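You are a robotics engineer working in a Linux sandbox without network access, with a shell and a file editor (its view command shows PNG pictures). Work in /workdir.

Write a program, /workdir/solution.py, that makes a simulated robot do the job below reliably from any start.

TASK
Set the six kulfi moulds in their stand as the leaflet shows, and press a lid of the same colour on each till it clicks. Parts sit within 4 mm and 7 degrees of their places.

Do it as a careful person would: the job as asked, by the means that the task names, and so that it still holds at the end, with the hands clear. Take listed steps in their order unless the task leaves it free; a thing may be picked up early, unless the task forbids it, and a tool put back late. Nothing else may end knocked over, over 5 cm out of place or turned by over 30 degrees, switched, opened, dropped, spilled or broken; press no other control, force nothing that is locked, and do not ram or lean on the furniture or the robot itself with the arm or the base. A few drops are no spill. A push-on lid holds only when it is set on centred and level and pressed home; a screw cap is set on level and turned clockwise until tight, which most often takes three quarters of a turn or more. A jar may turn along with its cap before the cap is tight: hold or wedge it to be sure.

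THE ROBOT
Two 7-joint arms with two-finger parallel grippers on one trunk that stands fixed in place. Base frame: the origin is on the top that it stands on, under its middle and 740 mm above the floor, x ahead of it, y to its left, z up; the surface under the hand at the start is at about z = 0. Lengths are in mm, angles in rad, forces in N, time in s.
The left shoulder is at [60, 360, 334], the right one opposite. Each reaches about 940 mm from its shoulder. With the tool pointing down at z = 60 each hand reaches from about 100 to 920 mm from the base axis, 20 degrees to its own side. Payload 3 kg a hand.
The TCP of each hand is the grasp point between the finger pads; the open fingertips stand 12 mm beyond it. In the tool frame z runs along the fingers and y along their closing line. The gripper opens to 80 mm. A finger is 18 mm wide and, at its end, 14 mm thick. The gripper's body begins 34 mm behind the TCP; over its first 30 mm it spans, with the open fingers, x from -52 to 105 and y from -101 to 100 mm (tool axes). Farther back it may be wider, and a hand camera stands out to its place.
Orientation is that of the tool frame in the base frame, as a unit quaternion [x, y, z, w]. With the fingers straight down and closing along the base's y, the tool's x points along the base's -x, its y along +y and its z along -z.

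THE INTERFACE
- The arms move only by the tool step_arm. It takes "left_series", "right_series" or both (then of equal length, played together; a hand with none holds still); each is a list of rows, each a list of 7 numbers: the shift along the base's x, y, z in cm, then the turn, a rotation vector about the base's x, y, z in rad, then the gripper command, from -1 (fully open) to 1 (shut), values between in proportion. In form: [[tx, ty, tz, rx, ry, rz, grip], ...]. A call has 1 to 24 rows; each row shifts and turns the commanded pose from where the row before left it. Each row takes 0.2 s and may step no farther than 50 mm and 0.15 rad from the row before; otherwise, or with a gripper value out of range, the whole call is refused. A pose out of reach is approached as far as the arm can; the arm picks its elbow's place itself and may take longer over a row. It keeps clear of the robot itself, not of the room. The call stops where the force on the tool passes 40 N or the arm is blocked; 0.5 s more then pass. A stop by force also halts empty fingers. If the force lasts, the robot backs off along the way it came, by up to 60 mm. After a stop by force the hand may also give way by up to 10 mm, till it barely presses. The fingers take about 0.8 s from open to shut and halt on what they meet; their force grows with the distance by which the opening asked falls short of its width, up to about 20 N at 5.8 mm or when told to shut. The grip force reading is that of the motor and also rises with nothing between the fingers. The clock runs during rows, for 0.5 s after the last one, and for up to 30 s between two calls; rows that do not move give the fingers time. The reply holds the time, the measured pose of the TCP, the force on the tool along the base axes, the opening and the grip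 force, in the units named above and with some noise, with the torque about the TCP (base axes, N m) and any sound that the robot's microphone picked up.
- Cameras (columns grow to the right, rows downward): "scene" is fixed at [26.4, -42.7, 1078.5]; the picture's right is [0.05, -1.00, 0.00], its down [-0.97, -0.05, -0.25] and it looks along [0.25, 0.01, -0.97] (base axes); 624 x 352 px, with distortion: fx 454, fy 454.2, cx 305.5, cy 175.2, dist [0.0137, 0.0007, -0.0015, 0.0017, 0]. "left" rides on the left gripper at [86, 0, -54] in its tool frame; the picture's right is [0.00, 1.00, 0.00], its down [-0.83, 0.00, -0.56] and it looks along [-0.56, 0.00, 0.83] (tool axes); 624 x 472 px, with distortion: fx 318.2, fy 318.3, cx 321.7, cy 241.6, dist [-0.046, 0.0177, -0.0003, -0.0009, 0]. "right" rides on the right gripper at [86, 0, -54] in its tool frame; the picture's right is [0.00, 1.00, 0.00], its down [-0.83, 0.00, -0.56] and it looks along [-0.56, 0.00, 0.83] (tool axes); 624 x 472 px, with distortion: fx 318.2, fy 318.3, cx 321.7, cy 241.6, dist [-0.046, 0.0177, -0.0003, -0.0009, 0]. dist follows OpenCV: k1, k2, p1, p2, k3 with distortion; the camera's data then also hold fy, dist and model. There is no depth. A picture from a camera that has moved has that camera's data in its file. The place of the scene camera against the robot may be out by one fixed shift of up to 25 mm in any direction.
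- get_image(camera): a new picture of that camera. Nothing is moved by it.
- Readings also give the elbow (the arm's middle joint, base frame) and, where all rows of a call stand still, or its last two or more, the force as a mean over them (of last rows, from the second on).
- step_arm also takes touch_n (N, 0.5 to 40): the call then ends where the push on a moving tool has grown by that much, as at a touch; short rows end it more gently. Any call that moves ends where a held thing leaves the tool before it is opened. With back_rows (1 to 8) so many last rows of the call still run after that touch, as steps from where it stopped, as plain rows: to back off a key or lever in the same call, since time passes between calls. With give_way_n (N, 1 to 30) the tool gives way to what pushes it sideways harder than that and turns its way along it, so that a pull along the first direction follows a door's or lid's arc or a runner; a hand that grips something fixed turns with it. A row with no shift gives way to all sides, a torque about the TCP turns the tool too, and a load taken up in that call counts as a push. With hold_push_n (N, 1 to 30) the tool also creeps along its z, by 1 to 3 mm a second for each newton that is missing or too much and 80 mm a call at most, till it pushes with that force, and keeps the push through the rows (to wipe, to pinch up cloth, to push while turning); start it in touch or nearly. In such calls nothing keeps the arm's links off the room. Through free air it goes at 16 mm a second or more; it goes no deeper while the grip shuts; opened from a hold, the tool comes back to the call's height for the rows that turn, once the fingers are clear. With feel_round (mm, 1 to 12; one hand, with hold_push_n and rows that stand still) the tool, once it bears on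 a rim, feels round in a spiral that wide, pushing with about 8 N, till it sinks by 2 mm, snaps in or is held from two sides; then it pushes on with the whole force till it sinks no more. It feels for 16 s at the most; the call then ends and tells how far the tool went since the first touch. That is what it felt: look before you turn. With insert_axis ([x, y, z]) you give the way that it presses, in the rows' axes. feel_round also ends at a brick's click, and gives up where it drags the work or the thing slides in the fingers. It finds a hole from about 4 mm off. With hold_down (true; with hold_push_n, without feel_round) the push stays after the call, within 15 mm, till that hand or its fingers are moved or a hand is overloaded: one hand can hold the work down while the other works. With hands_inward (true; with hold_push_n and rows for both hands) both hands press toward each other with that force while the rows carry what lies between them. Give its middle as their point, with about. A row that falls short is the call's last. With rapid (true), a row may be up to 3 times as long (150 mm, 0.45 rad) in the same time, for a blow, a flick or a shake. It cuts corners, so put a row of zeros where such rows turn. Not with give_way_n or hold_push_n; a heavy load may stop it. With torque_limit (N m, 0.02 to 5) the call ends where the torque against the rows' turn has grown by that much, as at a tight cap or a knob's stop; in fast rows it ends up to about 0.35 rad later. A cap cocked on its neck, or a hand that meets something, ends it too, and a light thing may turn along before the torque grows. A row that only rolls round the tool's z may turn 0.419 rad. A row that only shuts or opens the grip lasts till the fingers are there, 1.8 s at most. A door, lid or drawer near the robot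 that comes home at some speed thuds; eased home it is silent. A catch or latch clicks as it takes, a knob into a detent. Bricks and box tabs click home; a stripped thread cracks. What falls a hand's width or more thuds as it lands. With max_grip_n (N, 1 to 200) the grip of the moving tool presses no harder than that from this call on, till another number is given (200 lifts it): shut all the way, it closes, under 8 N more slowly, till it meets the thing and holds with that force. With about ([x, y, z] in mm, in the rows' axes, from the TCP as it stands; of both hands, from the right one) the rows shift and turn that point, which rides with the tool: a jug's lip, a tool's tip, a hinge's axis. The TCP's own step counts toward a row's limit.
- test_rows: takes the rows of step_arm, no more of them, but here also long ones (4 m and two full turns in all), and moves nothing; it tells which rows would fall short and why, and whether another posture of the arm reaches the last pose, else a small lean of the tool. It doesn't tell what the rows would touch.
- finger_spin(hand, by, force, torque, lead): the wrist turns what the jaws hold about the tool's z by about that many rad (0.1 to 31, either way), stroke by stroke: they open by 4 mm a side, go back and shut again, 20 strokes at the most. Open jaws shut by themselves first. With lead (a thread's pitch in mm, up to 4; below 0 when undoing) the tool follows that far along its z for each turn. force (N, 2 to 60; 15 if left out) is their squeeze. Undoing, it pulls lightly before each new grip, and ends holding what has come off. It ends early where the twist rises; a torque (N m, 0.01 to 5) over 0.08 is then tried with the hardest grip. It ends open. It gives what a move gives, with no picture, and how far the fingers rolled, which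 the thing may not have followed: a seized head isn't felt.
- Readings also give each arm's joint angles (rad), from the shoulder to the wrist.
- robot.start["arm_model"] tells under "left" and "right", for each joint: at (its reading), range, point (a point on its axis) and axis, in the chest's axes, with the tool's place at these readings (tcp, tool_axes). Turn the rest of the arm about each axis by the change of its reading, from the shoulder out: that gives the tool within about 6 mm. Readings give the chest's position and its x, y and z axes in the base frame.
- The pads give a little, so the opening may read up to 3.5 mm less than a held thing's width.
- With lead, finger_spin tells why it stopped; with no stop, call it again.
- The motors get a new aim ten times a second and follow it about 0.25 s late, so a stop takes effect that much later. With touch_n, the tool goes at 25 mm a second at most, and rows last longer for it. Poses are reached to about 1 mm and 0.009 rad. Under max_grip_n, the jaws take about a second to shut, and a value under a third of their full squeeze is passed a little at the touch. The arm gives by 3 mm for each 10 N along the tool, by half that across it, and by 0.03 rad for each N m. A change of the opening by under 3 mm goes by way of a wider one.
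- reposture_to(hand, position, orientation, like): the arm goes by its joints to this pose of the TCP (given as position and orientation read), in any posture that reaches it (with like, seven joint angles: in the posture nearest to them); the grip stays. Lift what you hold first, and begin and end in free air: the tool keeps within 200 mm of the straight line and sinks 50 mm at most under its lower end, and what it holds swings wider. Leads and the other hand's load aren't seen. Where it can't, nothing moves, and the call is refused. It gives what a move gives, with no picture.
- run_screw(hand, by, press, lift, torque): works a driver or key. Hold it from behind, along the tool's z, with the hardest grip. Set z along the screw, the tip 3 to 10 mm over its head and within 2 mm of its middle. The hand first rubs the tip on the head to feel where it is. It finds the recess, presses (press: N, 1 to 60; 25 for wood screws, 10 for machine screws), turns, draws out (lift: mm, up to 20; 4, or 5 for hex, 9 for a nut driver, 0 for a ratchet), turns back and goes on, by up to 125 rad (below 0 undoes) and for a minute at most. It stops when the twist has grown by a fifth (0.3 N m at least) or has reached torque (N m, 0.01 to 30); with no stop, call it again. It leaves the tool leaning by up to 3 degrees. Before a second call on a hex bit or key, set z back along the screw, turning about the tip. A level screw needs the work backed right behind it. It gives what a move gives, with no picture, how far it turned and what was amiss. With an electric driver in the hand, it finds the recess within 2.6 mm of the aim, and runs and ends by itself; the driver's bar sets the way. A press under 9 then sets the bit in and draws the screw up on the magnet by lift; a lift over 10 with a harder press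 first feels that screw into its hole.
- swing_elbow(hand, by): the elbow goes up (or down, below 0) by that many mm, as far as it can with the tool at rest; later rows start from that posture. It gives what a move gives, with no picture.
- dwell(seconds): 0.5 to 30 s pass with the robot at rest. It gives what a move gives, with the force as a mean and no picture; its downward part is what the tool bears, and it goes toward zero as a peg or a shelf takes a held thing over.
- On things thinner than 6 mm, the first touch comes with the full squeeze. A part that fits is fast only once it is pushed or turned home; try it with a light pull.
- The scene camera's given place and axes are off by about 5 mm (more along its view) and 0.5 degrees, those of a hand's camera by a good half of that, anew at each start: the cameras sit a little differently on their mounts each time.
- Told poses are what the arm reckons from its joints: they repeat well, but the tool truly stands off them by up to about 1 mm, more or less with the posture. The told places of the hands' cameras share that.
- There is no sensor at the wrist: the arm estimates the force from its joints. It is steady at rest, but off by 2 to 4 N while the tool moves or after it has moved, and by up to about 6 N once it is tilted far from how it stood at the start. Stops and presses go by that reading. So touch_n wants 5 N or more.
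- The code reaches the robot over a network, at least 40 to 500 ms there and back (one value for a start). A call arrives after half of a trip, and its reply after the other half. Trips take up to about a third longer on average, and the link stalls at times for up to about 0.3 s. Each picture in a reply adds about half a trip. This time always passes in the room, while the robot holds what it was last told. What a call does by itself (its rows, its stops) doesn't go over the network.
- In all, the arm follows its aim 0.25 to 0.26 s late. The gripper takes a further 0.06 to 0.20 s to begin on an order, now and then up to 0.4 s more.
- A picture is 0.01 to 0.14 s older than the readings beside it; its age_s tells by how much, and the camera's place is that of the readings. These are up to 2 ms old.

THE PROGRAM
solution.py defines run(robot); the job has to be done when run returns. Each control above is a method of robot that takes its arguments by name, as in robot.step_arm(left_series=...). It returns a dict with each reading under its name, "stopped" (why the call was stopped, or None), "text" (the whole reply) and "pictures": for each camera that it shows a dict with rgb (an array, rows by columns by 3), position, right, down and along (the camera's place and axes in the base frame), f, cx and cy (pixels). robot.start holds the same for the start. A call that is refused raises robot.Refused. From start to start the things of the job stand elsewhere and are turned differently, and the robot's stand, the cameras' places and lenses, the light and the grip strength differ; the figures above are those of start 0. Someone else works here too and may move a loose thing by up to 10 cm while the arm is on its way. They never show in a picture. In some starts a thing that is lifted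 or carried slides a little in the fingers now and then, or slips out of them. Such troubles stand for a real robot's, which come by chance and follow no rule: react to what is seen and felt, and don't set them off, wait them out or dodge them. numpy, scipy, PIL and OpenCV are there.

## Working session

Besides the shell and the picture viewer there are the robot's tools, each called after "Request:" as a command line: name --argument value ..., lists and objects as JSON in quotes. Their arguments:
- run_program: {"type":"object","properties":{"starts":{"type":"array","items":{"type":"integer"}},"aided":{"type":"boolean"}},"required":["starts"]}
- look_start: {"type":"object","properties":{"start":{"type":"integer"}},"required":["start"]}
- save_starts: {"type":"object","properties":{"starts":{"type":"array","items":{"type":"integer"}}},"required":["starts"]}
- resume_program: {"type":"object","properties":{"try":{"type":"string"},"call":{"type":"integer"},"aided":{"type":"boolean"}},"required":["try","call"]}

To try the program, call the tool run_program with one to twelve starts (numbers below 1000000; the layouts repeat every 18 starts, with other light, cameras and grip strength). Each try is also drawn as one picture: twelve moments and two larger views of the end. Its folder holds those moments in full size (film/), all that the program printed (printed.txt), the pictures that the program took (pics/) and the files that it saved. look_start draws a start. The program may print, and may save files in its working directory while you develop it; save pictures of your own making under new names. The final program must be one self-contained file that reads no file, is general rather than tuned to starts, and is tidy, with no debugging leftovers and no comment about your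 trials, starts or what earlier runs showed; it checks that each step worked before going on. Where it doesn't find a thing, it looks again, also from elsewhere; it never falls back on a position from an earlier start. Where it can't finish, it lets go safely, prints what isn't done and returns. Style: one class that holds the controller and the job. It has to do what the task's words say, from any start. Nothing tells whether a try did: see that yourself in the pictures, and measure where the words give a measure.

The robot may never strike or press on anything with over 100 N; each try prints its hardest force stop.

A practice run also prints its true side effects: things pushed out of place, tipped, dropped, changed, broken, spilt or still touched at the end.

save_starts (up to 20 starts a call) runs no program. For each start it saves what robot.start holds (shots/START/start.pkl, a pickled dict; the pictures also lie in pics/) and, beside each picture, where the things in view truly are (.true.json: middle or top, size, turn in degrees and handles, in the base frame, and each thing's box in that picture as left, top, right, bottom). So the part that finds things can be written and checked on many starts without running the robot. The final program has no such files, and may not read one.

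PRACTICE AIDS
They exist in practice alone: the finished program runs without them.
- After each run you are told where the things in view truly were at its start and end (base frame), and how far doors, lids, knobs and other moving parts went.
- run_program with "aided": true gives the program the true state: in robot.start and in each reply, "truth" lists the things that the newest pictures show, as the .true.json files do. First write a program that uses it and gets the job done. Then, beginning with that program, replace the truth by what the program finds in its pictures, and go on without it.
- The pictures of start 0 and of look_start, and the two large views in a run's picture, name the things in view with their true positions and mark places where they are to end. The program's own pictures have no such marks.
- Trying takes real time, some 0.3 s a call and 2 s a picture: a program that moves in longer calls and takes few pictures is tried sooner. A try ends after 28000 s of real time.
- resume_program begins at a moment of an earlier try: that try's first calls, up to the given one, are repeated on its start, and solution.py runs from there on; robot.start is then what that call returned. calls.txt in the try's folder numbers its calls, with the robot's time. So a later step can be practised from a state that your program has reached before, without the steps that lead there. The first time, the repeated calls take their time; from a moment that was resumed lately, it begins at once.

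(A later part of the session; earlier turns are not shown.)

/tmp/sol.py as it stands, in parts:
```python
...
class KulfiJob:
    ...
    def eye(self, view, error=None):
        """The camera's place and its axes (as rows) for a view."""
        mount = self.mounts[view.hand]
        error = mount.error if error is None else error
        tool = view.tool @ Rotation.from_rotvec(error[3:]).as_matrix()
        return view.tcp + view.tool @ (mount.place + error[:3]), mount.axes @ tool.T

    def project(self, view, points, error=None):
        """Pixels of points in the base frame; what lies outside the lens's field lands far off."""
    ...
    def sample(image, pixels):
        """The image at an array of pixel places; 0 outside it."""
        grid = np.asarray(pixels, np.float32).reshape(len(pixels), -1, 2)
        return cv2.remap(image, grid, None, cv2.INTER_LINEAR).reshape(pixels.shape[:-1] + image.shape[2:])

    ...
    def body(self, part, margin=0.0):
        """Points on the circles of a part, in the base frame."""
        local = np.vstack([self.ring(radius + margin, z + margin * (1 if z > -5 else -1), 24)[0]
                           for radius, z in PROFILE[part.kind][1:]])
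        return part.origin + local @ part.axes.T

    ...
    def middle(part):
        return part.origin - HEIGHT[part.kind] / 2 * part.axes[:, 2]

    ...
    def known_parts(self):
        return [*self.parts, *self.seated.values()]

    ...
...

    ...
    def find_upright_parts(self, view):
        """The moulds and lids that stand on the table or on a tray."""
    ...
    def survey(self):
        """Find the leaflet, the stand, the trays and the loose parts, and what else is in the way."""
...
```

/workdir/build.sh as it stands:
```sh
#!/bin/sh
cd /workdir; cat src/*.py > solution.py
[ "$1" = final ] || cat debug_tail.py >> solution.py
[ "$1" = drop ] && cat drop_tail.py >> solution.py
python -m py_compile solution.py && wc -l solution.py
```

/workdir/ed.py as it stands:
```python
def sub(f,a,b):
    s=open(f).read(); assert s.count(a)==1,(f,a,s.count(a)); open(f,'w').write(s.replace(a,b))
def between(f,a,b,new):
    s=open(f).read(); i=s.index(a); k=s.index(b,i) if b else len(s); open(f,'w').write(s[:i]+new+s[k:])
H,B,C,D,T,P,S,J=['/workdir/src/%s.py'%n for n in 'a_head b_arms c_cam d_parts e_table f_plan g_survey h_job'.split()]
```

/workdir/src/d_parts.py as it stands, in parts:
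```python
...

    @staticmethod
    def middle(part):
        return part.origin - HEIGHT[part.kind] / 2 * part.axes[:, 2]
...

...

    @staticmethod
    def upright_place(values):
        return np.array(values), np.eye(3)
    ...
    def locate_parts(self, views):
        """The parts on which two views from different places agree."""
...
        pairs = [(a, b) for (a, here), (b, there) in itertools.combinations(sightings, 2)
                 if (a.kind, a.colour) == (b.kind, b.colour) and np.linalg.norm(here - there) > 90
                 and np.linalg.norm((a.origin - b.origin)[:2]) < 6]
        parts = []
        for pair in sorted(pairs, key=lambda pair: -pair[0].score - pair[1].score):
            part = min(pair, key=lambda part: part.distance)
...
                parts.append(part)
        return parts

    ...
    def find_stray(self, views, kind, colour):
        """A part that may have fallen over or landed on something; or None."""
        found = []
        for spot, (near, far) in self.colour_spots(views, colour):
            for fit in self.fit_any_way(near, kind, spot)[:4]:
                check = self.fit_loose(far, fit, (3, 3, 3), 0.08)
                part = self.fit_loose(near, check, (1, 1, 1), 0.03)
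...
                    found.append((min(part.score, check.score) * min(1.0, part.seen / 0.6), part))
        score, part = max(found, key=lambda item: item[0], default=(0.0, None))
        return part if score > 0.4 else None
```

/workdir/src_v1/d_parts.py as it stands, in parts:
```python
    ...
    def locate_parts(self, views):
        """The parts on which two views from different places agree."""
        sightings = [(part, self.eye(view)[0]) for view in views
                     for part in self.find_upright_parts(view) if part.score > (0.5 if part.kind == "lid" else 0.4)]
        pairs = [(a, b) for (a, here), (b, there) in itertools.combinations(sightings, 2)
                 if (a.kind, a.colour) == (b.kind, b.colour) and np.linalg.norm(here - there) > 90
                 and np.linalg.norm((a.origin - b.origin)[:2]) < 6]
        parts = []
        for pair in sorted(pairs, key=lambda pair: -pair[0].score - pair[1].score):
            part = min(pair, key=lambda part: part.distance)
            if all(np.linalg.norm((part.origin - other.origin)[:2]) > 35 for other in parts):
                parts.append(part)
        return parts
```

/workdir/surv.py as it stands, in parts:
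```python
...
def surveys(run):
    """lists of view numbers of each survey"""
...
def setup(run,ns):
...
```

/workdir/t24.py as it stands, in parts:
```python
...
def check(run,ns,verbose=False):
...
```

```bash
cd /workdir && grep -n "leeway\|on_stand" src/h_job.py | cut -c1-150 && python - <<'EOF'
from ed import *
sub(D,'''    @staticmethod
    def upright_place(values):''','''    def stands_out(self, view, part):
        """Whether a part's colour ends at its outline, as that of a fold in a cloth doesn't."""
        halo = cv2.convexHull(self.project(view, self.body(part, 7.0)).astype(np.float32))[:, 0]
        return self.sample(view.colours[part.colour] * view.clear, halo).mean() < 0.15

    @staticmethod
    def upright_place(values):''')
sub(D,'''        sightings = [(part, self.eye(view)[0]) for view in views
                     for part in self.find_upright_parts(view) if part.score > (0.5 if part.kind == "lid" else 0.4)]
''','''        sightings = [(part, self.eye(view)[0]) for view in views for part in self.find_upright_parts(view)
                     if part.score > (0.5 if part.kind == "lid" else 0.4) and self.stands_out(view, part)]
''')
sub(D,'''            if all(np.linalg.norm((part.origin - other.origin)[:2]) > 35 for other in parts):
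''','''            twins = sum((other.kind, other.colour) == (part.kind, part.colour) for other in parts)
            if twins < 2 and all(np.linalg.norm((part.origin - other.origin)[:2]) > 35 for other in parts):
''')
sub(D,'''                if part.colour == check.colour == colour and self.body(part)[:, 2].min() > -8:
''','''                if (part.colour == check.colour == colour and self.body(part)[:, 2].min() > -8
                        and self.stands_out(near, part)):
''')
EOF
./build.sh; cat > t48.py <<'EOF'
from surv import *
import sys
for run in sys.argv[1:]:
    ss=surveys(run)
    for ns in ss[1:6:2]:
        j,V,T=setup(run,ns); j.look_round=lambda:V
        j.survey()
        T=[t for t in T if 'mould' in t['name']]
        K=j.known_parts()
        def d(p,t): return np.linalg.norm(j.middle(p)-t['centre']) if p.colour in t['name'] and ('lid' in t['name'])==(p.kind=='lid') else 999
        miss=[(t['name'],t['centre'],t['tilt']) for t in T if min(d(p,t) for p in K)>12]
        false=[(p.kind,p.colour,p.origin.round()) for p in j.parts if min(d(p,t) for t in T)>12]
        print(run,ns[0],len(j.parts),len(j.seated),'tilted',sum(p.axes[2,2]<.99 for p in j.parts),'miss',miss,'false',false,flush=True)
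EOF
(python t48.py 015_start13 012_start0 015_start1 > /tmp/o1 2>&1 &  python t48.py 015_start2 015_start9 014_start6 > /tmp/o2 2>&1; wait); cat /tmp/o1 /tmp/o2 | cut -c1-260
```

```text
87:        leeway = 7.0 if self.lying(part) else 14.0  # by which the fingers may stay higher, to miss a tray's rim
95:                if over_floor < leeway:
97:                if 0 < over_rim < leeway and (abs(pitch) < 0.25 or self.lying(part)):
368:            on_stand = any(self.suits(part, *step) and self.middle(part)[2] > STAND_TOP + 4 for part in self.parts)
369:            return not (self.held and self.suits(self.held, *step)), setbacks[step], not on_stand
1461 solution.py
015_start13 17 12 0 tilted 0 miss [] false []
015_start13 50 12 0 tilted 1 miss [] false []
015_start13 96 9 3 tilted 0 miss [] false []
012_start0 17 12 0 tilted 1 miss [] false []
012_start0 42 11 1 tilted 0 miss [] false []
012_start0 78 7 5 tilted 0 miss [] false []
015_start1 17 12 0 tilted 0 miss [] false []
015_start1 61 6 6 tilted 0 miss [] false []
015_start1 96 3 9 tilted 0 miss [] false []
015_start2 21 11 1 tilted 0 miss [] false []
015_start2 49 9 3 tilted 1 miss [] false []
015_start2 71 8 4 tilted 2 miss [] false []
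015_start9 17 12 0 tilted 0 miss [] false []
015_start9 53 7 4 tilted 0 miss [('green kulfi mould', [240.0, 462.0, 39.0], 0)] false []
015_start9 92 4 8 tilted 0 miss [] false []
014_start6 21 10 1 tilted 0 miss [('green kulfi mould', [353.0, 34.0, 48.0], 28)] false []
014_start6 40 11 1 tilted 2 miss [] false []
014_start6 75 7 5 tilted 1 miss [] false []
```

Request:
run_program --starts '[30,31,32,33,34,35,40,41,42,43]'

```text
start 30: the program ran to its end; ended at 625 s after 367 calls; force stops 0; side effects: none; picture: runs/016_start30/film.png
truly, at the start (base frame, mm): kulfi stand middle [388.0, 7.0, 23.0], turned -82.0 degrees; yellow kulfi mould middle [318.0, 275.0, 43.0], turned 90.0 degrees; green kulfi mould middle [401.0, 354.0, 43.0], turned 90.0 degrees; pink kulfi mould middle [371.0, 205.0, 43.0], turned 138.0 degrees; pink kulfi mould middle [225.0, 248.0, 39.0], turned -104.0 degrees; green kulfi mould middle [220.0, 141.0, 39.0], turned -130.0 degrees; yellow kulfi mould middle [501.0, 377.0, 39.0], turned -134.0 degrees; yellow mould lid middle [242.0, -358.0, 8.0], turned -128.0 degrees; green mould lid middle [372.0, -179.0, 12.0], turned -146.0 degrees; pink mould lid middle [210.0, -255.0, 8.0], turned 47.0 degrees; pink mould lid middle [208.0, -89.0, 8.0], turned 130.0 degrees; green mould lid middle [524.0, -386.0, 8.0], turned 42.0 degrees; yellow mould lid middle [356.0, -288.0, 12.0], turned -33.0 degrees; kulfi leaflet middle [633.0, -102.0, 133.0], turned -89.0 degrees; small black tray middle [360.0, 275.0, 7.0], turned -90.0 degrees; small grey tray middle [360.0, -275.0, 7.0], turned -90.0 degrees
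truly, at the end (base frame, mm): kulfi stand middle [388.0, 7.0, 23.0], turned -82.0 degrees; yellow kulfi mould middle [414.0, 82.0, 46.0], turned 102.0 degrees; green kulfi mould middle [351.0, 3.0, 46.0], turned 59.0 degrees; pink kulfi mould middle [432.0, -59.0, 46.0], turned 129.0 degrees; pink kulfi mould middle [342.0, 74.0, 46.0], turned 91.0 degrees; green kulfi mould middle [423.0, 11.0, 46.0], turned -34.0 degrees; yellow kulfi mould middle [362.0, -69.0, 46.0], turned -99.0 degrees; yellow mould lid middle [362.0, -69.0, 82.0], turned 35.0 degrees; green mould lid middle [423.0, 11.0, 82.0], turned 179.0 degrees; pink mould lid middle [342.0, 74.0, 82.0], turned -166.0 degrees; pink mould lid middle [432.0, -59.0, 82.0], turned 152.0 degrees; green mould lid middle [351.0, 3.0, 82.0], turned -101.0 degrees; yellow mould lid middle [414.0, 82.0, 82.0], turned 7.0 degrees; teal t-shirt middle [370.0, -568.0, 32.0], its own corners (two of the hem, then the upper outer ends) [[365.0, -489.0, 1.0], [373.0, -561.0, 1.0], [271.0, -617.0, 1.0], [447.0, -513.0, 1.0]], the middle of its top edge [347.0, -652.0, 5.0], 20% lying open; red checked cloth middle [301.0, 570.0, 24.0], its own corners [[383.0, 573.0, 1.0], [331.0, 473.0, 1.0], [215.0, 457.0, 18.0], [347.0, 616.0, 1.0]], 21% lying open; yellow dishcloth middle [490.0, 556.0, 18.0], its own corners [[447.0, 566.0, 6.0], [489.0, 481.0, 1.0], [544.0, 589.0, 6.0], [499.0, 669.0, 2.0]], 25% lying open
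At the lid of the front right hole: no loose yellow lid is within reach.
At the lid of the front middle hole: the right hand didn't arrive: stopped in row 8 (right hand): the held thing left the tool; the commanded pose is now the measured one.
At the lid of the front right hole: the right hand didn't arrive: out of reach.
All six moulds are in the stand with their lids on.
real 1045 {'step_arm': 564.64, 'get_image': 147.05, 'test_rows': 111.36, 'reposture_to': 33.02} cpu 151 views 98

start 31: the program ran to its end; ended at 482 s after 270 calls; force stops 0; side effects: none; picture: runs/016_start31/film.png
truly, at the start (base frame, mm): kulfi stand middle [358.0, -7.0, 23.0], turned -95.0 degrees; yellow kulfi mould middle [181.0, 77.0, 39.0], turned 110.0 degrees; green kulfi mould middle [401.0, 354.0, 43.0], turned 90.0 degrees; pink kulfi mould middle [316.0, 221.0, 43.0], turned -149.0 degrees; pink kulfi mould middle [401.0, 275.0, 43.0], turned 90.0 degrees; green kulfi mould middle [504.0, 326.0, 39.0], turned 28.0 degrees; yellow kulfi mould middle [214.0, 312.0, 39.0], turned -144.0 degrees; yellow mould lid middle [567.0, -428.0, 8.0], turned 104.0 degrees; green mould lid middle [214.0, -145.0, 8.0], turned 57.0 degrees; pink mould lid middle [228.0, -319.0, 8.0], turned -101.0 degrees; pink mould lid middle [413.0, -183.0, 12.0], turned 139.0 degrees; green mould lid middle [234.0, -412.0, 8.0], turned 34.0 degrees; yellow mould lid middle [366.0, -270.0, 12.0], turned 118.0 degrees; kulfi leaflet middle [660.0, -9.0, 133.0], turned -88.0 degrees; stone mortar middle [700.0, -440.0, 45.0], turned -90.0 degrees; lid middle [690.0, -590.0, 126.0], turned -90.0 degrees
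truly, at the end (base frame, mm): kulfi stand middle [358.0, -7.0, 23.0], turned -95.0 degrees; yellow kulfi mould middle [401.0, 61.0, 46.0], turned 179.0 degrees; green kulfi mould middle [321.0, -2.0, 46.0], turned -43.0 degrees; pink kulfi mould middle [389.0, -81.0, 46.0], turned -133.0 degrees; pink kulfi mould middle [328.0, 70.0, 46.0], turned 52.0 degrees; green kulfi mould middle [394.0, -9.0, 46.0], turned -59.0 degrees; yellow kulfi mould middle [316.0, -75.0, 46.0], turned 67.0 degrees; yellow mould lid middle [316.0, -75.0, 82.0], turned 142.0 degrees; green mould lid middle [394.0, -9.0, 82.0], turned -11.0 degrees; pink mould lid middle [328.0, 70.0, 82.0], turned 27.0 degrees; pink mould lid middle [389.0, -81.0, 82.0], turned 80.0 degrees; green mould lid middle [321.0, -2.0, 82.0], turned 129.0 degrees; yellow mould lid middle [401.0, 61.0, 82.0], turned 149.0 degrees; teal t-shirt middle [369.0, -568.0, 32.0], its own corners (two of the hem, then the upper outer ends) [[365.0, -489.0, 1.0], [373.0, -561.0, 1.0], [271.0, -617.0, 1.0], [446.0, -513.0, 1.0]], the middle of its top edge [347.0, -652.0, 5.0], 20% lying open; red checked cloth middle [302.0, 570.0, 24.0], its own corners [[383.0, 573.0, 1.0], [331.0, 473.0, 1.0], [215.0, 457.0, 18.0], [347.0, 616.0, 1.0]], 21% lying open; yellow dishcloth middle [490.0, 556.0, 18.0], its own corners [[447.0, 566.0, 6.0], [490.0, 481.0, 1.0], [544.0, 589.0, 6.0], [499.0, 669.0, 2.0]], 25% lying open
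All six moulds are in the stand with their lids on.
real 763 {'step_arm': 478.18, 'get_image': 120.04, 'test_rows': 60.61, 'reposture_to': 2.69} cpu 64 views 68

start 32: the program ran to its end; ended at 485 s after 277 calls; force stops 0; side effects: none; picture: runs/016_start32/film.png
truly, at the start (base frame, mm): kulfi stand middle [351.0, -82.0, 23.0], turned -2.0 degrees; yellow kulfi mould middle [499.0, 203.0, 39.0], turned 9.0 degrees; green kulfi mould middle [507.0, 286.0, 39.0], turned 161.0 degrees; pink kulfi mould middle [319.0, 96.0, 43.0], turned 90.0 degrees; pink kulfi mould middle [401.0, 175.0, 43.0], turned 90.0 degrees; green kulfi mould middle [401.0, 96.0, 43.0], turned 90.0 degrees; yellow kulfi mould middle [319.0, 254.0, 43.0], turned 90.0 degrees; yellow mould lid middle [402.0, -457.0, 12.0], turned 90.0 degrees; green mould lid middle [549.0, -485.0, 8.0], turned 66.0 degrees; pink mould lid middle [402.0, -375.0, 12.0], turned 90.0 degrees; pink mould lid middle [402.0, -293.0, 12.0], turned 90.0 degrees; green mould lid middle [230.0, -322.0, 8.0], turned -153.0 degrees; yellow mould lid middle [224.0, -232.0, 8.0], turned -60.0 degrees; kulfi leaflet middle [627.0, -54.0, 133.0], turned -87.0 degrees; stone mortar middle [700.0, -540.0, 45.0], turned -90.0 degrees; small grey tray middle [360.0, -375.0, 7.0], turned -90.0 degrees
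truly, at the end (base frame, mm): kulfi stand middle [351.0, -82.0, 23.0], turned -2.0 degrees; yellow kulfi mould middle [280.0, -44.0, 46.0], turned 47.0 degrees; green kulfi mould middle [350.0, -118.0, 46.0], turned 152.0 degrees; pink kulfi mould middle [423.0, -47.0, 46.0], turned 42.0 degrees; pink kulfi mould middle [278.0, -116.0, 46.0], turned -15.0 degrees; green kulfi mould middle [351.0, -47.0, 46.0], turned 165.0 degrees; yellow kulfi mould middle [421.0, -120.0, 46.0], turned 97.0 degrees; yellow mould lid middle [421.0, -120.0, 82.0], turned -136.0 degrees; green mould lid middle [350.0, -118.0, 82.0], turned 126.0 degrees; pink mould lid middle [278.0, -116.0, 82.0], turned 138.0 degrees; pink mould lid middle [423.0, -47.0, 82.0], turned 5.0 degrees; green mould lid middle [351.0, -47.0, 82.0], turned -17.0 degrees; yellow mould lid middle [280.0, -44.0, 82.0], turned -23.0 degrees; red checked cloth middle [302.0, 470.0, 24.0], its own corners [[383.0, 473.0, 1.0], [331.0, 373.0, 1.0], [215.0, 357.0, 18.0], [347.0, 516.0, 1.0]], 21% lying open; yellow dishcloth middle [490.0, 456.0, 18.0], its own corners [[447.0, 466.0, 6.0], [490.0, 381.0, 1.0], [544.0, 489.0, 6.0], [499.0, 569.0, 2.0]], 25% lying open; small grey tray middle [360.0, -375.0, 7.0], turned -90.0 degrees
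All six moulds are in the stand with their lids on.
real 748 {'step_arm': 472.92, 'get_image': 116.12, 'test_rows': 56.04, 'reposture_to': 1.83} cpu 69 views 68

start 33: the program ran to its end; ended at 430 s after 267 calls; force stops 0; side effects: none; picture: runs/016_start33/film.png
truly, at the start (base frame, mm): kulfi stand middle [373.0, -94.0, 23.0], turned -99.0 degrees; yellow kulfi mould middle [331.0, 126.0, 43.0], turned 62.0 degrees; green kulfi mould middle [215.0, 103.0, 39.0], turned 97.0 degrees; pink kulfi mould middle [181.0, -156.0, 39.0], turned 99.0 degrees; pink kulfi mould middle [501.0, 168.0, 39.0], turned 164.0 degrees; green kulfi mould middle [407.0, 98.0, 43.0], turned 92.0 degrees; yellow kulfi mould middle [409.0, 186.0, 43.0], turned -119.0 degrees; yellow mould lid middle [327.0, -341.0, 12.0], turned 155.0 degrees; green mould lid middle [416.0, -285.0, 12.0], turned -65.0 degrees; pink mould lid middle [422.0, -376.0, 12.0], turned -102.0 degrees; pink mould lid middle [305.0, -427.0, 12.0], turned 160.0 degrees; green mould lid middle [533.0, -544.0, 8.0], turned -174.0 degrees; yellow mould lid middle [589.0, -387.0, 8.0], turned -99.0 degrees; stone mortar middle [700.0, -540.0, 45.0], turned -90.0 degrees; kulfi leaflet middle [612.0, -94.0, 133.0], turned -85.0 degrees; small grey tray middle [360.0, -375.0, 7.0], turned -90.0 degrees
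truly, at the end (base frame, mm): kulfi stand middle [373.0, -94.0, 23.0], turned -99.0 degrees; yellow kulfi mould middle [420.0, -27.0, 46.0], turned -45.0 degrees; green kulfi mould middle [337.0, -89.0, 46.0], turned -71.0 degrees; pink kulfi mould middle [397.0, -170.0, 46.0], turned 48.0 degrees; pink kulfi mould middle [348.0, -17.0, 46.0], turned 151.0 degrees; green kulfi mould middle [409.0, -98.0, 46.0], turned 49.0 degrees; yellow kulfi mould middle [326.0, -159.0, 46.0], turned -92.0 degrees; yellow mould lid middle [420.0, -27.0, 82.0], turned -82.0 degrees; green mould lid middle [409.0, -98.0, 82.0], turned -118.0 degrees; pink mould lid middle [397.0, -170.0, 82.0], turned -73.0 degrees; pink mould lid middle [348.0, -17.0, 82.0], turned -79.0 degrees; green mould lid middle [337.0, -89.0, 82.0], turned -120.0 degrees; yellow mould lid middle [326.0, -159.0, 82.0], turned 128.0 degrees; red checked cloth middle [301.0, 470.0, 24.0], its own corners [[383.0, 473.0, 1.0], [331.0, 373.0, 1.0], [215.0, 357.0, 18.0], [347.0, 516.0, 1.0]], 21% lying open; yellow dishcloth middle [490.0, 456.0, 18.0], its own corners [[447.0, 466.0, 6.0], [490.0, 381.0, 1.0], [544.0, 489.0, 6.0], [499.0, 569.0, 2.0]], 25% lying open; small grey tray middle [360.0, -375.0, 7.0], turned -90.0 degrees
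All six moulds are in the stand with their lids on.
real 734 {'step_arm': 447.28, 'get_image': 110.49, 'test_rows': 59.8} cpu 73 views 69

start 34: the program ran to its end; ended at 460 s after 286 calls; force stops 0; side effects: none; picture: runs/016_start34/film.png
truly, at the start (base frame, mm): kulfi stand middle [284.0, 89.0, 23.0], turned 149.0 degrees; yellow kulfi mould middle [492.0, 397.0, 39.0], turned 98.0 degrees; green kulfi mould middle [407.0, 421.0, 43.0], turned -47.0 degrees; pink kulfi mould middle [464.0, 169.0, 39.0], turned -25.0 degrees; pink kulfi mould middle [344.0, 319.0, 43.0], turned 83.0 degrees; green kulfi mould middle [222.0, 486.0, 39.0], turned -114.0 degrees; yellow kulfi mould middle [318.0, 441.0, 43.0], turned 128.0 degrees; yellow mould lid middle [372.0, -253.0, 12.0], turned 166.0 degrees; green mould lid middle [385.0, -164.0, 12.0], turned 84.0 degrees; pink mould lid middle [440.0, -331.0, 8.0], turned -5.0 degrees; pink mould lid middle [402.0, -93.0, 12.0], turned 90.0 degrees; green mould lid middle [516.0, -235.0, 8.0], turned -83.0 degrees; yellow mould lid middle [229.0, -326.0, 8.0], turned 45.0 degrees; kulfi leaflet middle [619.0, 127.0, 133.0], turned -94.0 degrees; stone mortar middle [700.0, -340.0, 45.0], turned -90.0 degrees; lid middle [690.0, -490.0, 126.0], turned -90.0 degrees
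truly, at the end (base frame, mm): kulfi stand middle [284.0, 89.0, 23.0], turned 149.0 degrees; yellow kulfi mould middle [328.0, 21.0, 46.0], turned -13.0 degrees; green kulfi mould middle [302.0, 121.0, 46.0], turned -91.0 degrees; pink kulfi mould middle [363.0, 83.0, 46.0], turned -48.0 degrees; green kulfi mould middle [264.0, 59.0, 46.0], turned 122.0 degrees; yellow kulfi mould middle [242.0, 158.0, 46.0], turned 139.0 degrees; green mould lid middle [302.0, 121.0, 82.0], turned 137.0 degrees; pink mould lid middle [363.0, 83.0, 82.0], turned -14.0 degrees; green mould lid middle [264.0, 59.0, 82.0], turned 1.0 degrees; yellow mould lid middle [328.0, 21.0, 82.0], turned -147.0 degrees; teal t-shirt middle [369.0, -468.0, 32.0], its own corners (two of the hem, then the upper outer ends) [[365.0, -389.0, 1.0], [373.0, -461.0, 1.0], [271.0, -517.0, 1.0], [446.0, -413.0, 1.0]], the middle of its top edge [347.0, -552.0, 5.0], 20% lying open; small black tray middle [360.0, 375.0, 7.0], turned -90.0 degrees; lid middle [690.0, -490.0, 126.0], turned -90.0 degrees; red checked cloth middle [302.0, 670.0, 24.0], its own corners [[383.0, 673.0, 1.0], [331.0, 573.0, 1.0], [215.0, 557.0, 18.0], [347.0, 716.0, 1.0]], 21% lying open; yellow dishcloth middle [490.0, 656.0, 18.0], its own corners [[447.0, 666.0, 6.0], [490.0, 581.0, 1.0], [544.0, 689.0, 6.0], [499.0, 769.0, 2.0]], 25% lying open; small grey tray middle [360.0, -175.0, 7.0], turned -90.0 degrees
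All six moulds are in the stand with their lids on.
real 733 {'step_arm': 462.12, 'get_image': 110.93, 'test_rows': 55.58, 'reposture_to': 6.26} cpu 68 views 71

start 35: the program ran to its end; ended at 632 s after 330 calls; force stops 0; side effects: none; picture: runs/016_start35/film.png
truly, at the start (base frame, mm): kulfi stand middle [381.0, -29.0, 23.0], turned -89.0 degrees; yellow kulfi mould middle [387.0, 188.0, 43.0], turned 175.0 degrees; green kulfi mould middle [516.0, 317.0, 39.0], turned -160.0 degrees; pink kulfi mould middle [228.0, 34.0, 39.0], turned -116.0 degrees; pink kulfi mould middle [391.0, 310.0, 43.0], turned -115.0 degrees; green kulfi mould middle [495.0, 229.0, 39.0], turned 145.0 degrees; yellow kulfi mould middle [319.0, 304.0, 43.0], turned 90.0 degrees; yellow mould lid middle [214.0, -396.0, 8.0], turned -55.0 degrees; green mould lid middle [403.0, -240.0, 12.0], turned 45.0 degrees; pink mould lid middle [331.0, -421.0, 12.0], turned 75.0 degrees; pink mould lid middle [567.0, -346.0, 8.0], turned 147.0 degrees; green mould lid middle [220.0, -190.0, 8.0], turned 82.0 degrees; yellow mould lid middle [318.0, -262.0, 12.0], turned -89.0 degrees; kulfi leaflet middle [588.0, -74.0, 133.0], turned -85.0 degrees; stone mortar middle [700.0, -490.0, 45.0], turned -90.0 degrees; small grey tray middle [360.0, -325.0, 7.0], turned -90.0 degrees
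truly, at the end (base frame, mm): kulfi stand middle [381.0, -29.0, 23.0], turned -89.0 degrees; yellow kulfi mould middle [415.0, 44.0, 46.0], turned -97.0 degrees; green kulfi mould middle [344.0, -29.0, 46.0], turned 159.0 degrees; pink kulfi mould middle [416.0, -100.0, 46.0], turned -77.0 degrees; pink kulfi mould middle [343.0, 44.0, 46.0], turned -116.0 degrees; green kulfi mould middle [418.0, -27.0, 46.0], turned 77.0 degrees; yellow kulfi mould middle [346.0, -100.0, 46.0], turned -68.0 degrees; yellow mould lid middle [346.0, -100.0, 82.0], turned 118.0 degrees; green mould lid middle [418.0, -27.0, 82.0], turned -143.0 degrees; pink mould lid middle [343.0, 44.0, 82.0], turned 130.0 degrees; pink mould lid middle [416.0, -100.0, 82.0], turned 133.0 degrees; green mould lid middle [344.0, -29.0, 82.0], turned -177.0 degrees; yellow mould lid middle [415.0, 44.0, 82.0], turned 56.0 degrees; red checked cloth middle [302.0, 520.0, 24.0], its own corners [[383.0, 523.0, 1.0], [331.0, 423.0, 1.0], [215.0, 407.0, 18.0], [347.0, 566.0, 1.0]], 21% lying open; yellow dishcloth middle [490.0, 506.0, 18.0], its own corners [[447.0, 516.0, 6.0], [490.0, 431.0, 1.0], [544.0, 539.0, 6.0], [499.0, 619.0, 2.0]], 25% lying open; small grey tray middle [360.0, -325.0, 7.0], turned -90.0 degrees
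At the mould of the front middle hole: the green mould isn't where it was.
At the mould of the front left hole: the left hand didn't arrive: stopped in row 8 (left hand): the held thing left the tool; the commanded pose is now the measured one.
All six moulds are in the stand with their lids on.
real 961 {'step_arm': 569.16, 'get_image': 150.02, 'test_rows': 96.19, 'reposture_to': 7.15} cpu 106 views 88

start 40: the program ran to its end; ended at 521 s after 298 calls; force stops 0; side effects: none; picture: runs/016_start40/film.png
truly, at the start (base frame, mm): kulfi stand middle [392.0, -103.0, 23.0], turned -87.0 degrees; yellow kulfi mould middle [319.0, 175.0, 43.0], turned 90.0 degrees; green kulfi mould middle [435.0, 363.0, 39.0], turned -179.0 degrees; pink kulfi mould middle [494.0, 287.0, 39.0], turned -8.0 degrees; pink kulfi mould middle [213.0, 134.0, 39.0], turned -90.0 degrees; green kulfi mould middle [408.0, 190.0, 43.0], turned -108.0 degrees; yellow kulfi mould middle [227.0, 288.0, 39.0], turned 7.0 degrees; yellow mould lid middle [582.0, -477.0, 8.0], turned 114.0 degrees; green mould lid middle [361.0, -471.0, 12.0], turned 172.0 degrees; pink mould lid middle [230.0, -251.0, 8.0], turned -39.0 degrees; pink mould lid middle [392.0, -318.0, 12.0], turned 156.0 degrees; green mould lid middle [228.0, -377.0, 8.0], turned 114.0 degrees; yellow mould lid middle [220.0, -96.0, 8.0], turned 23.0 degrees; kulfi leaflet middle [620.0, -143.0, 133.0], turned -94.0 degrees; small black tray middle [360.0, 175.0, 7.0], turned -90.0 degrees; small grey tray middle [360.0, -375.0, 7.0], turned -90.0 degrees
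truly, at the end (base frame, mm): kulfi stand middle [392.0, -103.0, 23.0], turned -87.0 degrees; yellow kulfi mould middle [425.0, -28.0, 46.0], turned -178.0 degrees; green kulfi mould middle [356.0, -104.0, 46.0], turned 43.0 degrees; pink kulfi mould middle [353.0, -32.0, 46.0], turned 19.0 degrees; pink kulfi mould middle [431.0, -172.0, 46.0], turned -15.0 degrees; green kulfi mould middle [428.0, -100.0, 46.0], turned 171.0 degrees; yellow kulfi mould middle [360.0, -176.0, 46.0], turned -144.0 degrees; yellow mould lid middle [360.0, -176.0, 82.0], turned 76.0 degrees; green mould lid middle [356.0, -104.0, 82.0], turned -48.0 degrees; pink mould lid middle [353.0, -32.0, 82.0], turned -73.0 degrees; pink mould lid middle [431.0, -172.0, 82.0], turned -18.0 degrees; green mould lid middle [428.0, -100.0, 82.0], turned -111.0 degrees; yellow mould lid middle [425.0, -28.0, 82.0], turned 65.0 degrees; red checked cloth middle [302.0, 470.0, 24.0], its own corners [[383.0, 473.0, 1.0], [331.0, 373.0, 1.0], [215.0, 357.0, 18.0], [347.0, 516.0, 1.0]], 21% lying open; yellow dishcloth middle [490.0, 456.0, 18.0], its own corners [[447.0, 466.0, 6.0], [490.0, 381.0, 1.0], [544.0, 489.0, 6.0], [499.0, 569.0, 2.0]], 25% lying open; small grey tray middle [360.0, -375.0, 7.0], turned -90.0 degrees
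At the mould of the front middle hole: the left hand didn't arrive: out of reach.
All six moulds are in the stand with their lids on.
real 824 {'step_arm': 486.0, 'get_image': 131.1, 'test_rows': 72.31, 'reposture_to': 9.13} cpu 83 views 76

start 41: the program ran to its end; ended at 682 s after 382 calls; force stops 1, the hardest at 40 N; side effects: none; picture: runs/016_start41/film.png
truly, at the start (base frame, mm): kulfi stand middle [374.0, -117.0, 23.0], turned -87.0 degrees; yellow kulfi mould middle [247.0, -14.0, 39.0], turned 155.0 degrees; green kulfi mould middle [388.0, 154.0, 43.0], turned -136.0 degrees; pink kulfi mould middle [213.0, 104.0, 39.0], turned -12.0 degrees; pink kulfi mould middle [503.0, 236.0, 39.0], turned -109.0 degrees; green kulfi mould middle [222.0, 195.0, 39.0], turned -24.0 degrees; yellow kulfi mould middle [319.0, 254.0, 43.0], turned 90.0 degrees; yellow mould lid middle [419.0, -312.0, 12.0], turned -180.0 degrees; green mould lid middle [212.0, -226.0, 8.0], turned -162.0 degrees; pink mould lid middle [588.0, -435.0, 8.0], turned 73.0 degrees; pink mould lid middle [213.0, -512.0, 8.0], turned 156.0 degrees; green mould lid middle [215.0, -319.0, 8.0], turned 103.0 degrees; yellow mould lid middle [312.0, -423.0, 12.0], turned -105.0 degrees; kulfi leaflet middle [635.0, -88.0, 133.0], turned -84.0 degrees; small grey tray middle [360.0, -375.0, 7.0], turned -90.0 degrees; stone mortar middle [700.0, -540.0, 45.0], turned -90.0 degrees
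truly, at the end (base frame, mm): kulfi stand middle [374.0, -117.0, 23.0], turned -87.0 degrees; yellow kulfi mould middle [407.0, -42.0, 46.0], turned -143.0 degrees; green kulfi mould middle [410.0, -114.0, 46.0], turned 161.0 degrees; pink kulfi mould middle [412.0, -187.0, 46.0], turned 51.0 degrees; pink kulfi mould middle [336.0, -45.0, 46.0], turned 145.0 degrees; green kulfi mould middle [337.0, -119.0, 46.0], turned 176.0 degrees; yellow kulfi mould middle [342.0, -190.0, 46.0], turned -32.0 degrees; yellow mould lid middle [407.0, -42.0, 82.0], turned -107.0 degrees; green mould lid middle [410.0, -114.0, 82.0], turned 154.0 degrees; pink mould lid middle [412.0, -187.0, 82.0], turned 169.0 degrees; pink mould lid middle [336.0, -45.0, 82.0], turned 45.0 degrees; green mould lid middle [337.0, -119.0, 82.0], turned -126.0 degrees; yellow mould lid middle [342.0, -190.0, 82.0], turned -73.0 degrees; red checked cloth middle [301.0, 470.0, 24.0], its own corners [[383.0, 473.0, 1.0], [331.0, 373.0, 1.0], [215.0, 357.0, 18.0], [347.0, 516.0, 1.0]], 21% lying open; yellow dishcloth middle [490.0, 456.0, 18.0], its own corners [[447.0, 466.0, 6.0], [490.0, 381.0, 1.0], [544.0, 489.0, 6.0], [499.0, 569.0, 2.0]], 25% lying open; small grey tray middle [360.0, -375.0, 7.0], turned -90.0 degrees
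At the lid of the front left hole: the right hand didn't arrive: stopped in row 7 (right hand): the force on the tool passed its limit at 40 N (the readings are from after the stop); the commanded pose is now the measured one.
At the lid of the front left hole: no loose pink lid is within reach.
At the lid of the front left hole: no loose pink lid is within reach.
At the lid of the front left hole: no loose pink lid is to be seen.
All six moulds are in the stand with their lids on.
real 1073 {'step_arm': 618.38, 'get_image': 159.22, 'test_rows': 106.61, 'reposture_to': 7.97} cpu 148 views 105

start 42: the program ran to its end; ended at 628 s after 398 calls; force stops 0; side effects: none; picture: runs/016_start42/film.png
truly, at the start (base frame, mm): kulfi stand middle [360.0, -100.0, 23.0], turned -90.0 degrees; yellow kulfi mould middle [388.0, 183.0, 43.0], turned 138.0 degrees; green kulfi mould middle [327.0, 259.0, 43.0], turned 38.0 degrees; pink kulfi mould middle [198.0, -89.0, 39.0], turned 22.0 degrees; pink kulfi mould middle [498.0, 231.0, 39.0], turned -33.0 degrees; green kulfi mould middle [320.0, 153.0, 43.0], turned -90.0 degrees; yellow kulfi mould middle [225.0, 274.0, 39.0], turned 151.0 degrees; yellow mould lid middle [225.0, -403.0, 8.0], turned 25.0 degrees; green mould lid middle [491.0, -369.0, 8.0], turned -70.0 degrees; pink mould lid middle [221.0, -201.0, 8.0], turned 20.0 degrees; pink mould lid middle [403.0, -384.0, 12.0], turned -87.0 degrees; green mould lid middle [376.0, -303.0, 12.0], turned -56.0 degrees; yellow mould lid middle [225.0, -316.0, 8.0], turned 41.0 degrees; small grey tray middle [371.0, -383.0, 7.0], turned -90.0 degrees; stone mortar middle [700.0, -540.0, 45.0], turned -90.0 degrees; teal t-shirt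 middle [370.0, -668.0, 32.0], its own corners (two of the hem, then the upper outer ends) [[365.0, -589.0, 1.0], [373.0, -661.0, 1.0], [271.0, -717.0, 1.0], [447.0, -613.0, 1.0]], the middle of its top edge [347.0, -752.0, 5.0], 20% lying open
truly, at the end (base frame, mm): kulfi stand middle [360.0, -100.0, 23.0], turned -90.0 degrees; yellow kulfi mould middle [395.0, -27.0, 46.0], turned 99.0 degrees; green kulfi mould middle [324.0, -100.0, 46.0], turned -93.0 degrees; pink kulfi mould middle [395.0, -173.0, 46.0], turned 2.0 degrees; pink kulfi mould middle [324.0, -27.0, 46.0], turned -59.0 degrees; green kulfi mould middle [397.0, -98.0, 46.0], turned -123.0 degrees; yellow kulfi mould middle [381.0, 230.0, 43.0], turned 165.0 degrees; yellow mould lid middle [225.0, -403.0, 8.0], turned 25.0 degrees; green mould lid middle [491.0, -369.0, 8.0], turned -70.0 degrees; pink mould lid middle [221.0, -201.0, 8.0], turned 20.0 degrees; pink mould lid middle [403.0, -384.0, 12.0], turned -87.0 degrees; green mould lid middle [376.0, -303.0, 12.0], turned -56.0 degrees; yellow mould lid middle [225.0, -316.0, 8.0], turned 41.0 degrees; red checked cloth middle [301.0, 470.0, 24.0], its own corners [[383.0, 473.0, 1.0], [331.0, 373.0, 1.0], [215.0, 357.0, 18.0], [347.0, 516.0, 1.0]], 21% lying open; small grey tray middle [371.0, -383.0, 7.0], turned -90.0 degrees; yellow dishcloth middle [490.0, 456.0, 18.0], its own corners [[447.0, 466.0, 6.0], [490.0, 381.0, 1.0], [544.0, 489.0, 6.0], [499.0, 569.0, 2.0]], 25% lying open
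At the mould of the back right hole: the stand isn't where it was.
At the mould of the back middle hole: the stand isn't where it was.
At the mould of the front right hole: the left hand didn't arrive: stopped in row 5 (left hand): the held thing left the tool; the commanded pose is now the measured one.
At the mould of the front right hole: the mould met something on its way into the hole.
At the mould of the front right hole: the mould met something on its way into the hole.
At the mould of the front right hole: the mould met something on its way into the hole.
At the mould of the front right hole: the mould met something on its way into the hole.
At the mould of the front right hole: the mould met something on its way into the hole.
At the mould of the front right hole: the mould met something on its way into the hole.
Not done: the mould of the front right hole, the lid of the back right hole, the lid of the back middle hole, the lid of the back left hole, the lid of the front right hole, the lid of the front middle hole, the lid of the front left hole.
real 1113 {'step_arm': 584.03, 'get_image': 186.57, 'test_rows': 148.69, 'reposture_to': 7.0} cpu 147 views 116

start 43: the program ran to its end; ended at 653 s after 375 calls; force stops 0; side effects: none; picture: runs/016_start43/film.png
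truly, at the start (base frame, mm): kulfi stand middle [264.0, 11.0, 23.0], turned 172.0 degrees; yellow kulfi mould middle [219.0, 276.0, 39.0], turned 18.0 degrees; green kulfi mould middle [401.0, 354.0, 43.0], turned 90.0 degrees; pink kulfi mould middle [319.0, 196.0, 43.0], turned 90.0 degrees; pink kulfi mould middle [502.0, 335.0, 39.0], turned 71.0 degrees; green kulfi mould middle [451.0, -2.0, 39.0], turned -72.0 degrees; yellow kulfi mould middle [381.0, 269.0, 43.0], turned -112.0 degrees; yellow mould lid middle [354.0, -370.0, 12.0], turned -51.0 degrees; green mould lid middle [216.0, -404.0, 8.0], turned 105.0 degrees; pink mould lid middle [619.0, -237.0, 8.0], turned -99.0 degrees; pink mould lid middle [519.0, -366.0, 8.0], turned 101.0 degrees; green mould lid middle [364.0, -123.0, 8.0], turned -176.0 degrees; yellow mould lid middle [343.0, -280.0, 12.0], turned 117.0 degrees; kulfi leaflet middle [608.0, 43.0, 133.0], turned -89.0 degrees; small grey tray middle [360.0, -275.0, 7.0], turned -90.0 degrees; stone mortar middle [700.0, -440.0, 45.0], turned -90.0 degrees
truly, at the end (base frame, mm): kulfi stand middle [264.0, 11.0, 23.0], turned 172.0 degrees; yellow kulfi mould middle [199.0, 57.0, 46.0], turned 49.0 degrees; green kulfi mould middle [259.0, -23.0, 46.0], turned 47.0 degrees; pink kulfi mould middle [340.0, 38.0, 46.0], turned 141.0 degrees; pink kulfi mould middle [188.0, -13.0, 46.0], turned 50.0 degrees; green kulfi mould middle [268.0, 48.0, 46.0], turned -99.0 degrees; yellow kulfi mould middle [331.0, -33.0, 46.0], turned -136.0 degrees; yellow mould lid middle [331.0, -33.0, 82.0], turned 129.0 degrees; green mould lid middle [259.0, -23.0, 82.0], turned -38.0 degrees; pink mould lid middle [340.0, 38.0, 82.0], turned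 41.0 degrees; pink mould lid middle [188.0, -13.0, 82.0], turned 141.0 degrees; green mould lid middle [268.0, 48.0, 82.0], turned 126.0 degrees; yellow mould lid middle [199.0, 57.0, 82.0], turned 139.0 degrees; teal t-shirt middle [370.0, -568.0, 32.0], its own corners (two of the hem, then the upper outer ends) [[365.0, -489.0, 1.0], [373.0, -561.0, 1.0], [271.0, -617.0, 1.0], [447.0, -513.0, 1.0]], the middle of its top edge [347.0, -652.0, 5.0], 20% lying open; red checked cloth middle [301.0, 570.0, 24.0], its own corners [[383.0, 573.0, 1.0], [331.0, 473.0, 1.0], [215.0, 457.0, 18.0], [347.0, 616.0, 1.0]], 21% lying open; yellow dishcloth middle [490.0, 556.0, 18.0], its own corners [[447.0, 566.0, 6.0], [489.0, 481.0, 1.0], [544.0, 589.0, 6.0], [499.0, 669.0, 2.0]], 25% lying open
At the lid of the back middle hole: the green lid isn't where it was.
At the lid of the back middle hole: the green lid isn't where it was.
At the lid of the front middle hole: no loose green lid is within reach.
All six moulds are in the stand with their lids on.
real 1073 {'step_arm': 596.44, 'get_image': 157.38, 'test_rows': 123.64, 'reposture_to': 7.92} cpu 145 views 99
```

```bash
cd /workdir && ls && wc -l src/*.py && ls runs | tail -30
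```

```text
__pycache__
base.py
build.sh
debug_tail.py
diag.py
diag2.py
diag3.py
drop_tail.py
ed.py
err0.pkl
exp_tail.py
geo.py
lay.py
mont.py
nr.py
off.py
pics
runs
shots
solution.py
src
src_v1
start0
surv.py
t1.py
t10.py
t11.py
t12.py
t13.py
t14.py
t15.py
t2.py
t20.py
t21.py
t22.py
t23.py
t24.py
t3.py
t30.py
t31.py
t32.py
t33.py
t34.py
t35.py
t36.py
t37.py
t38.py
t4.py
t40.py
t41.py
t42.py
t43.py
t44.py
t45.py
t46.py
t47.py
t48.py
t5.py
t6.py
t7.py
t8.py
t9.py
v
   88 src/a_head.py
  104 src/b_arms.py
  306 src/c_cam.py
  151 src/d_parts.py
   72 src/e_table.py
  162 src/f_plan.py
  105 src/g_survey.py
  409 src/h_job.py
 1397 total
011_start9
012_start0
012_start14
012_start15
012_start17
012_start3
012_start6
013_start0
014_start0
014_start14
014_start15
014_start17
014_start3
014_start6
015_start1
015_start13
015_start16
015_start2
015_start5
015_start9
016_start30
016_start31
016_start32
016_start33
016_start34
016_start35
016_start40
016_start41
016_start42
016_start43
```

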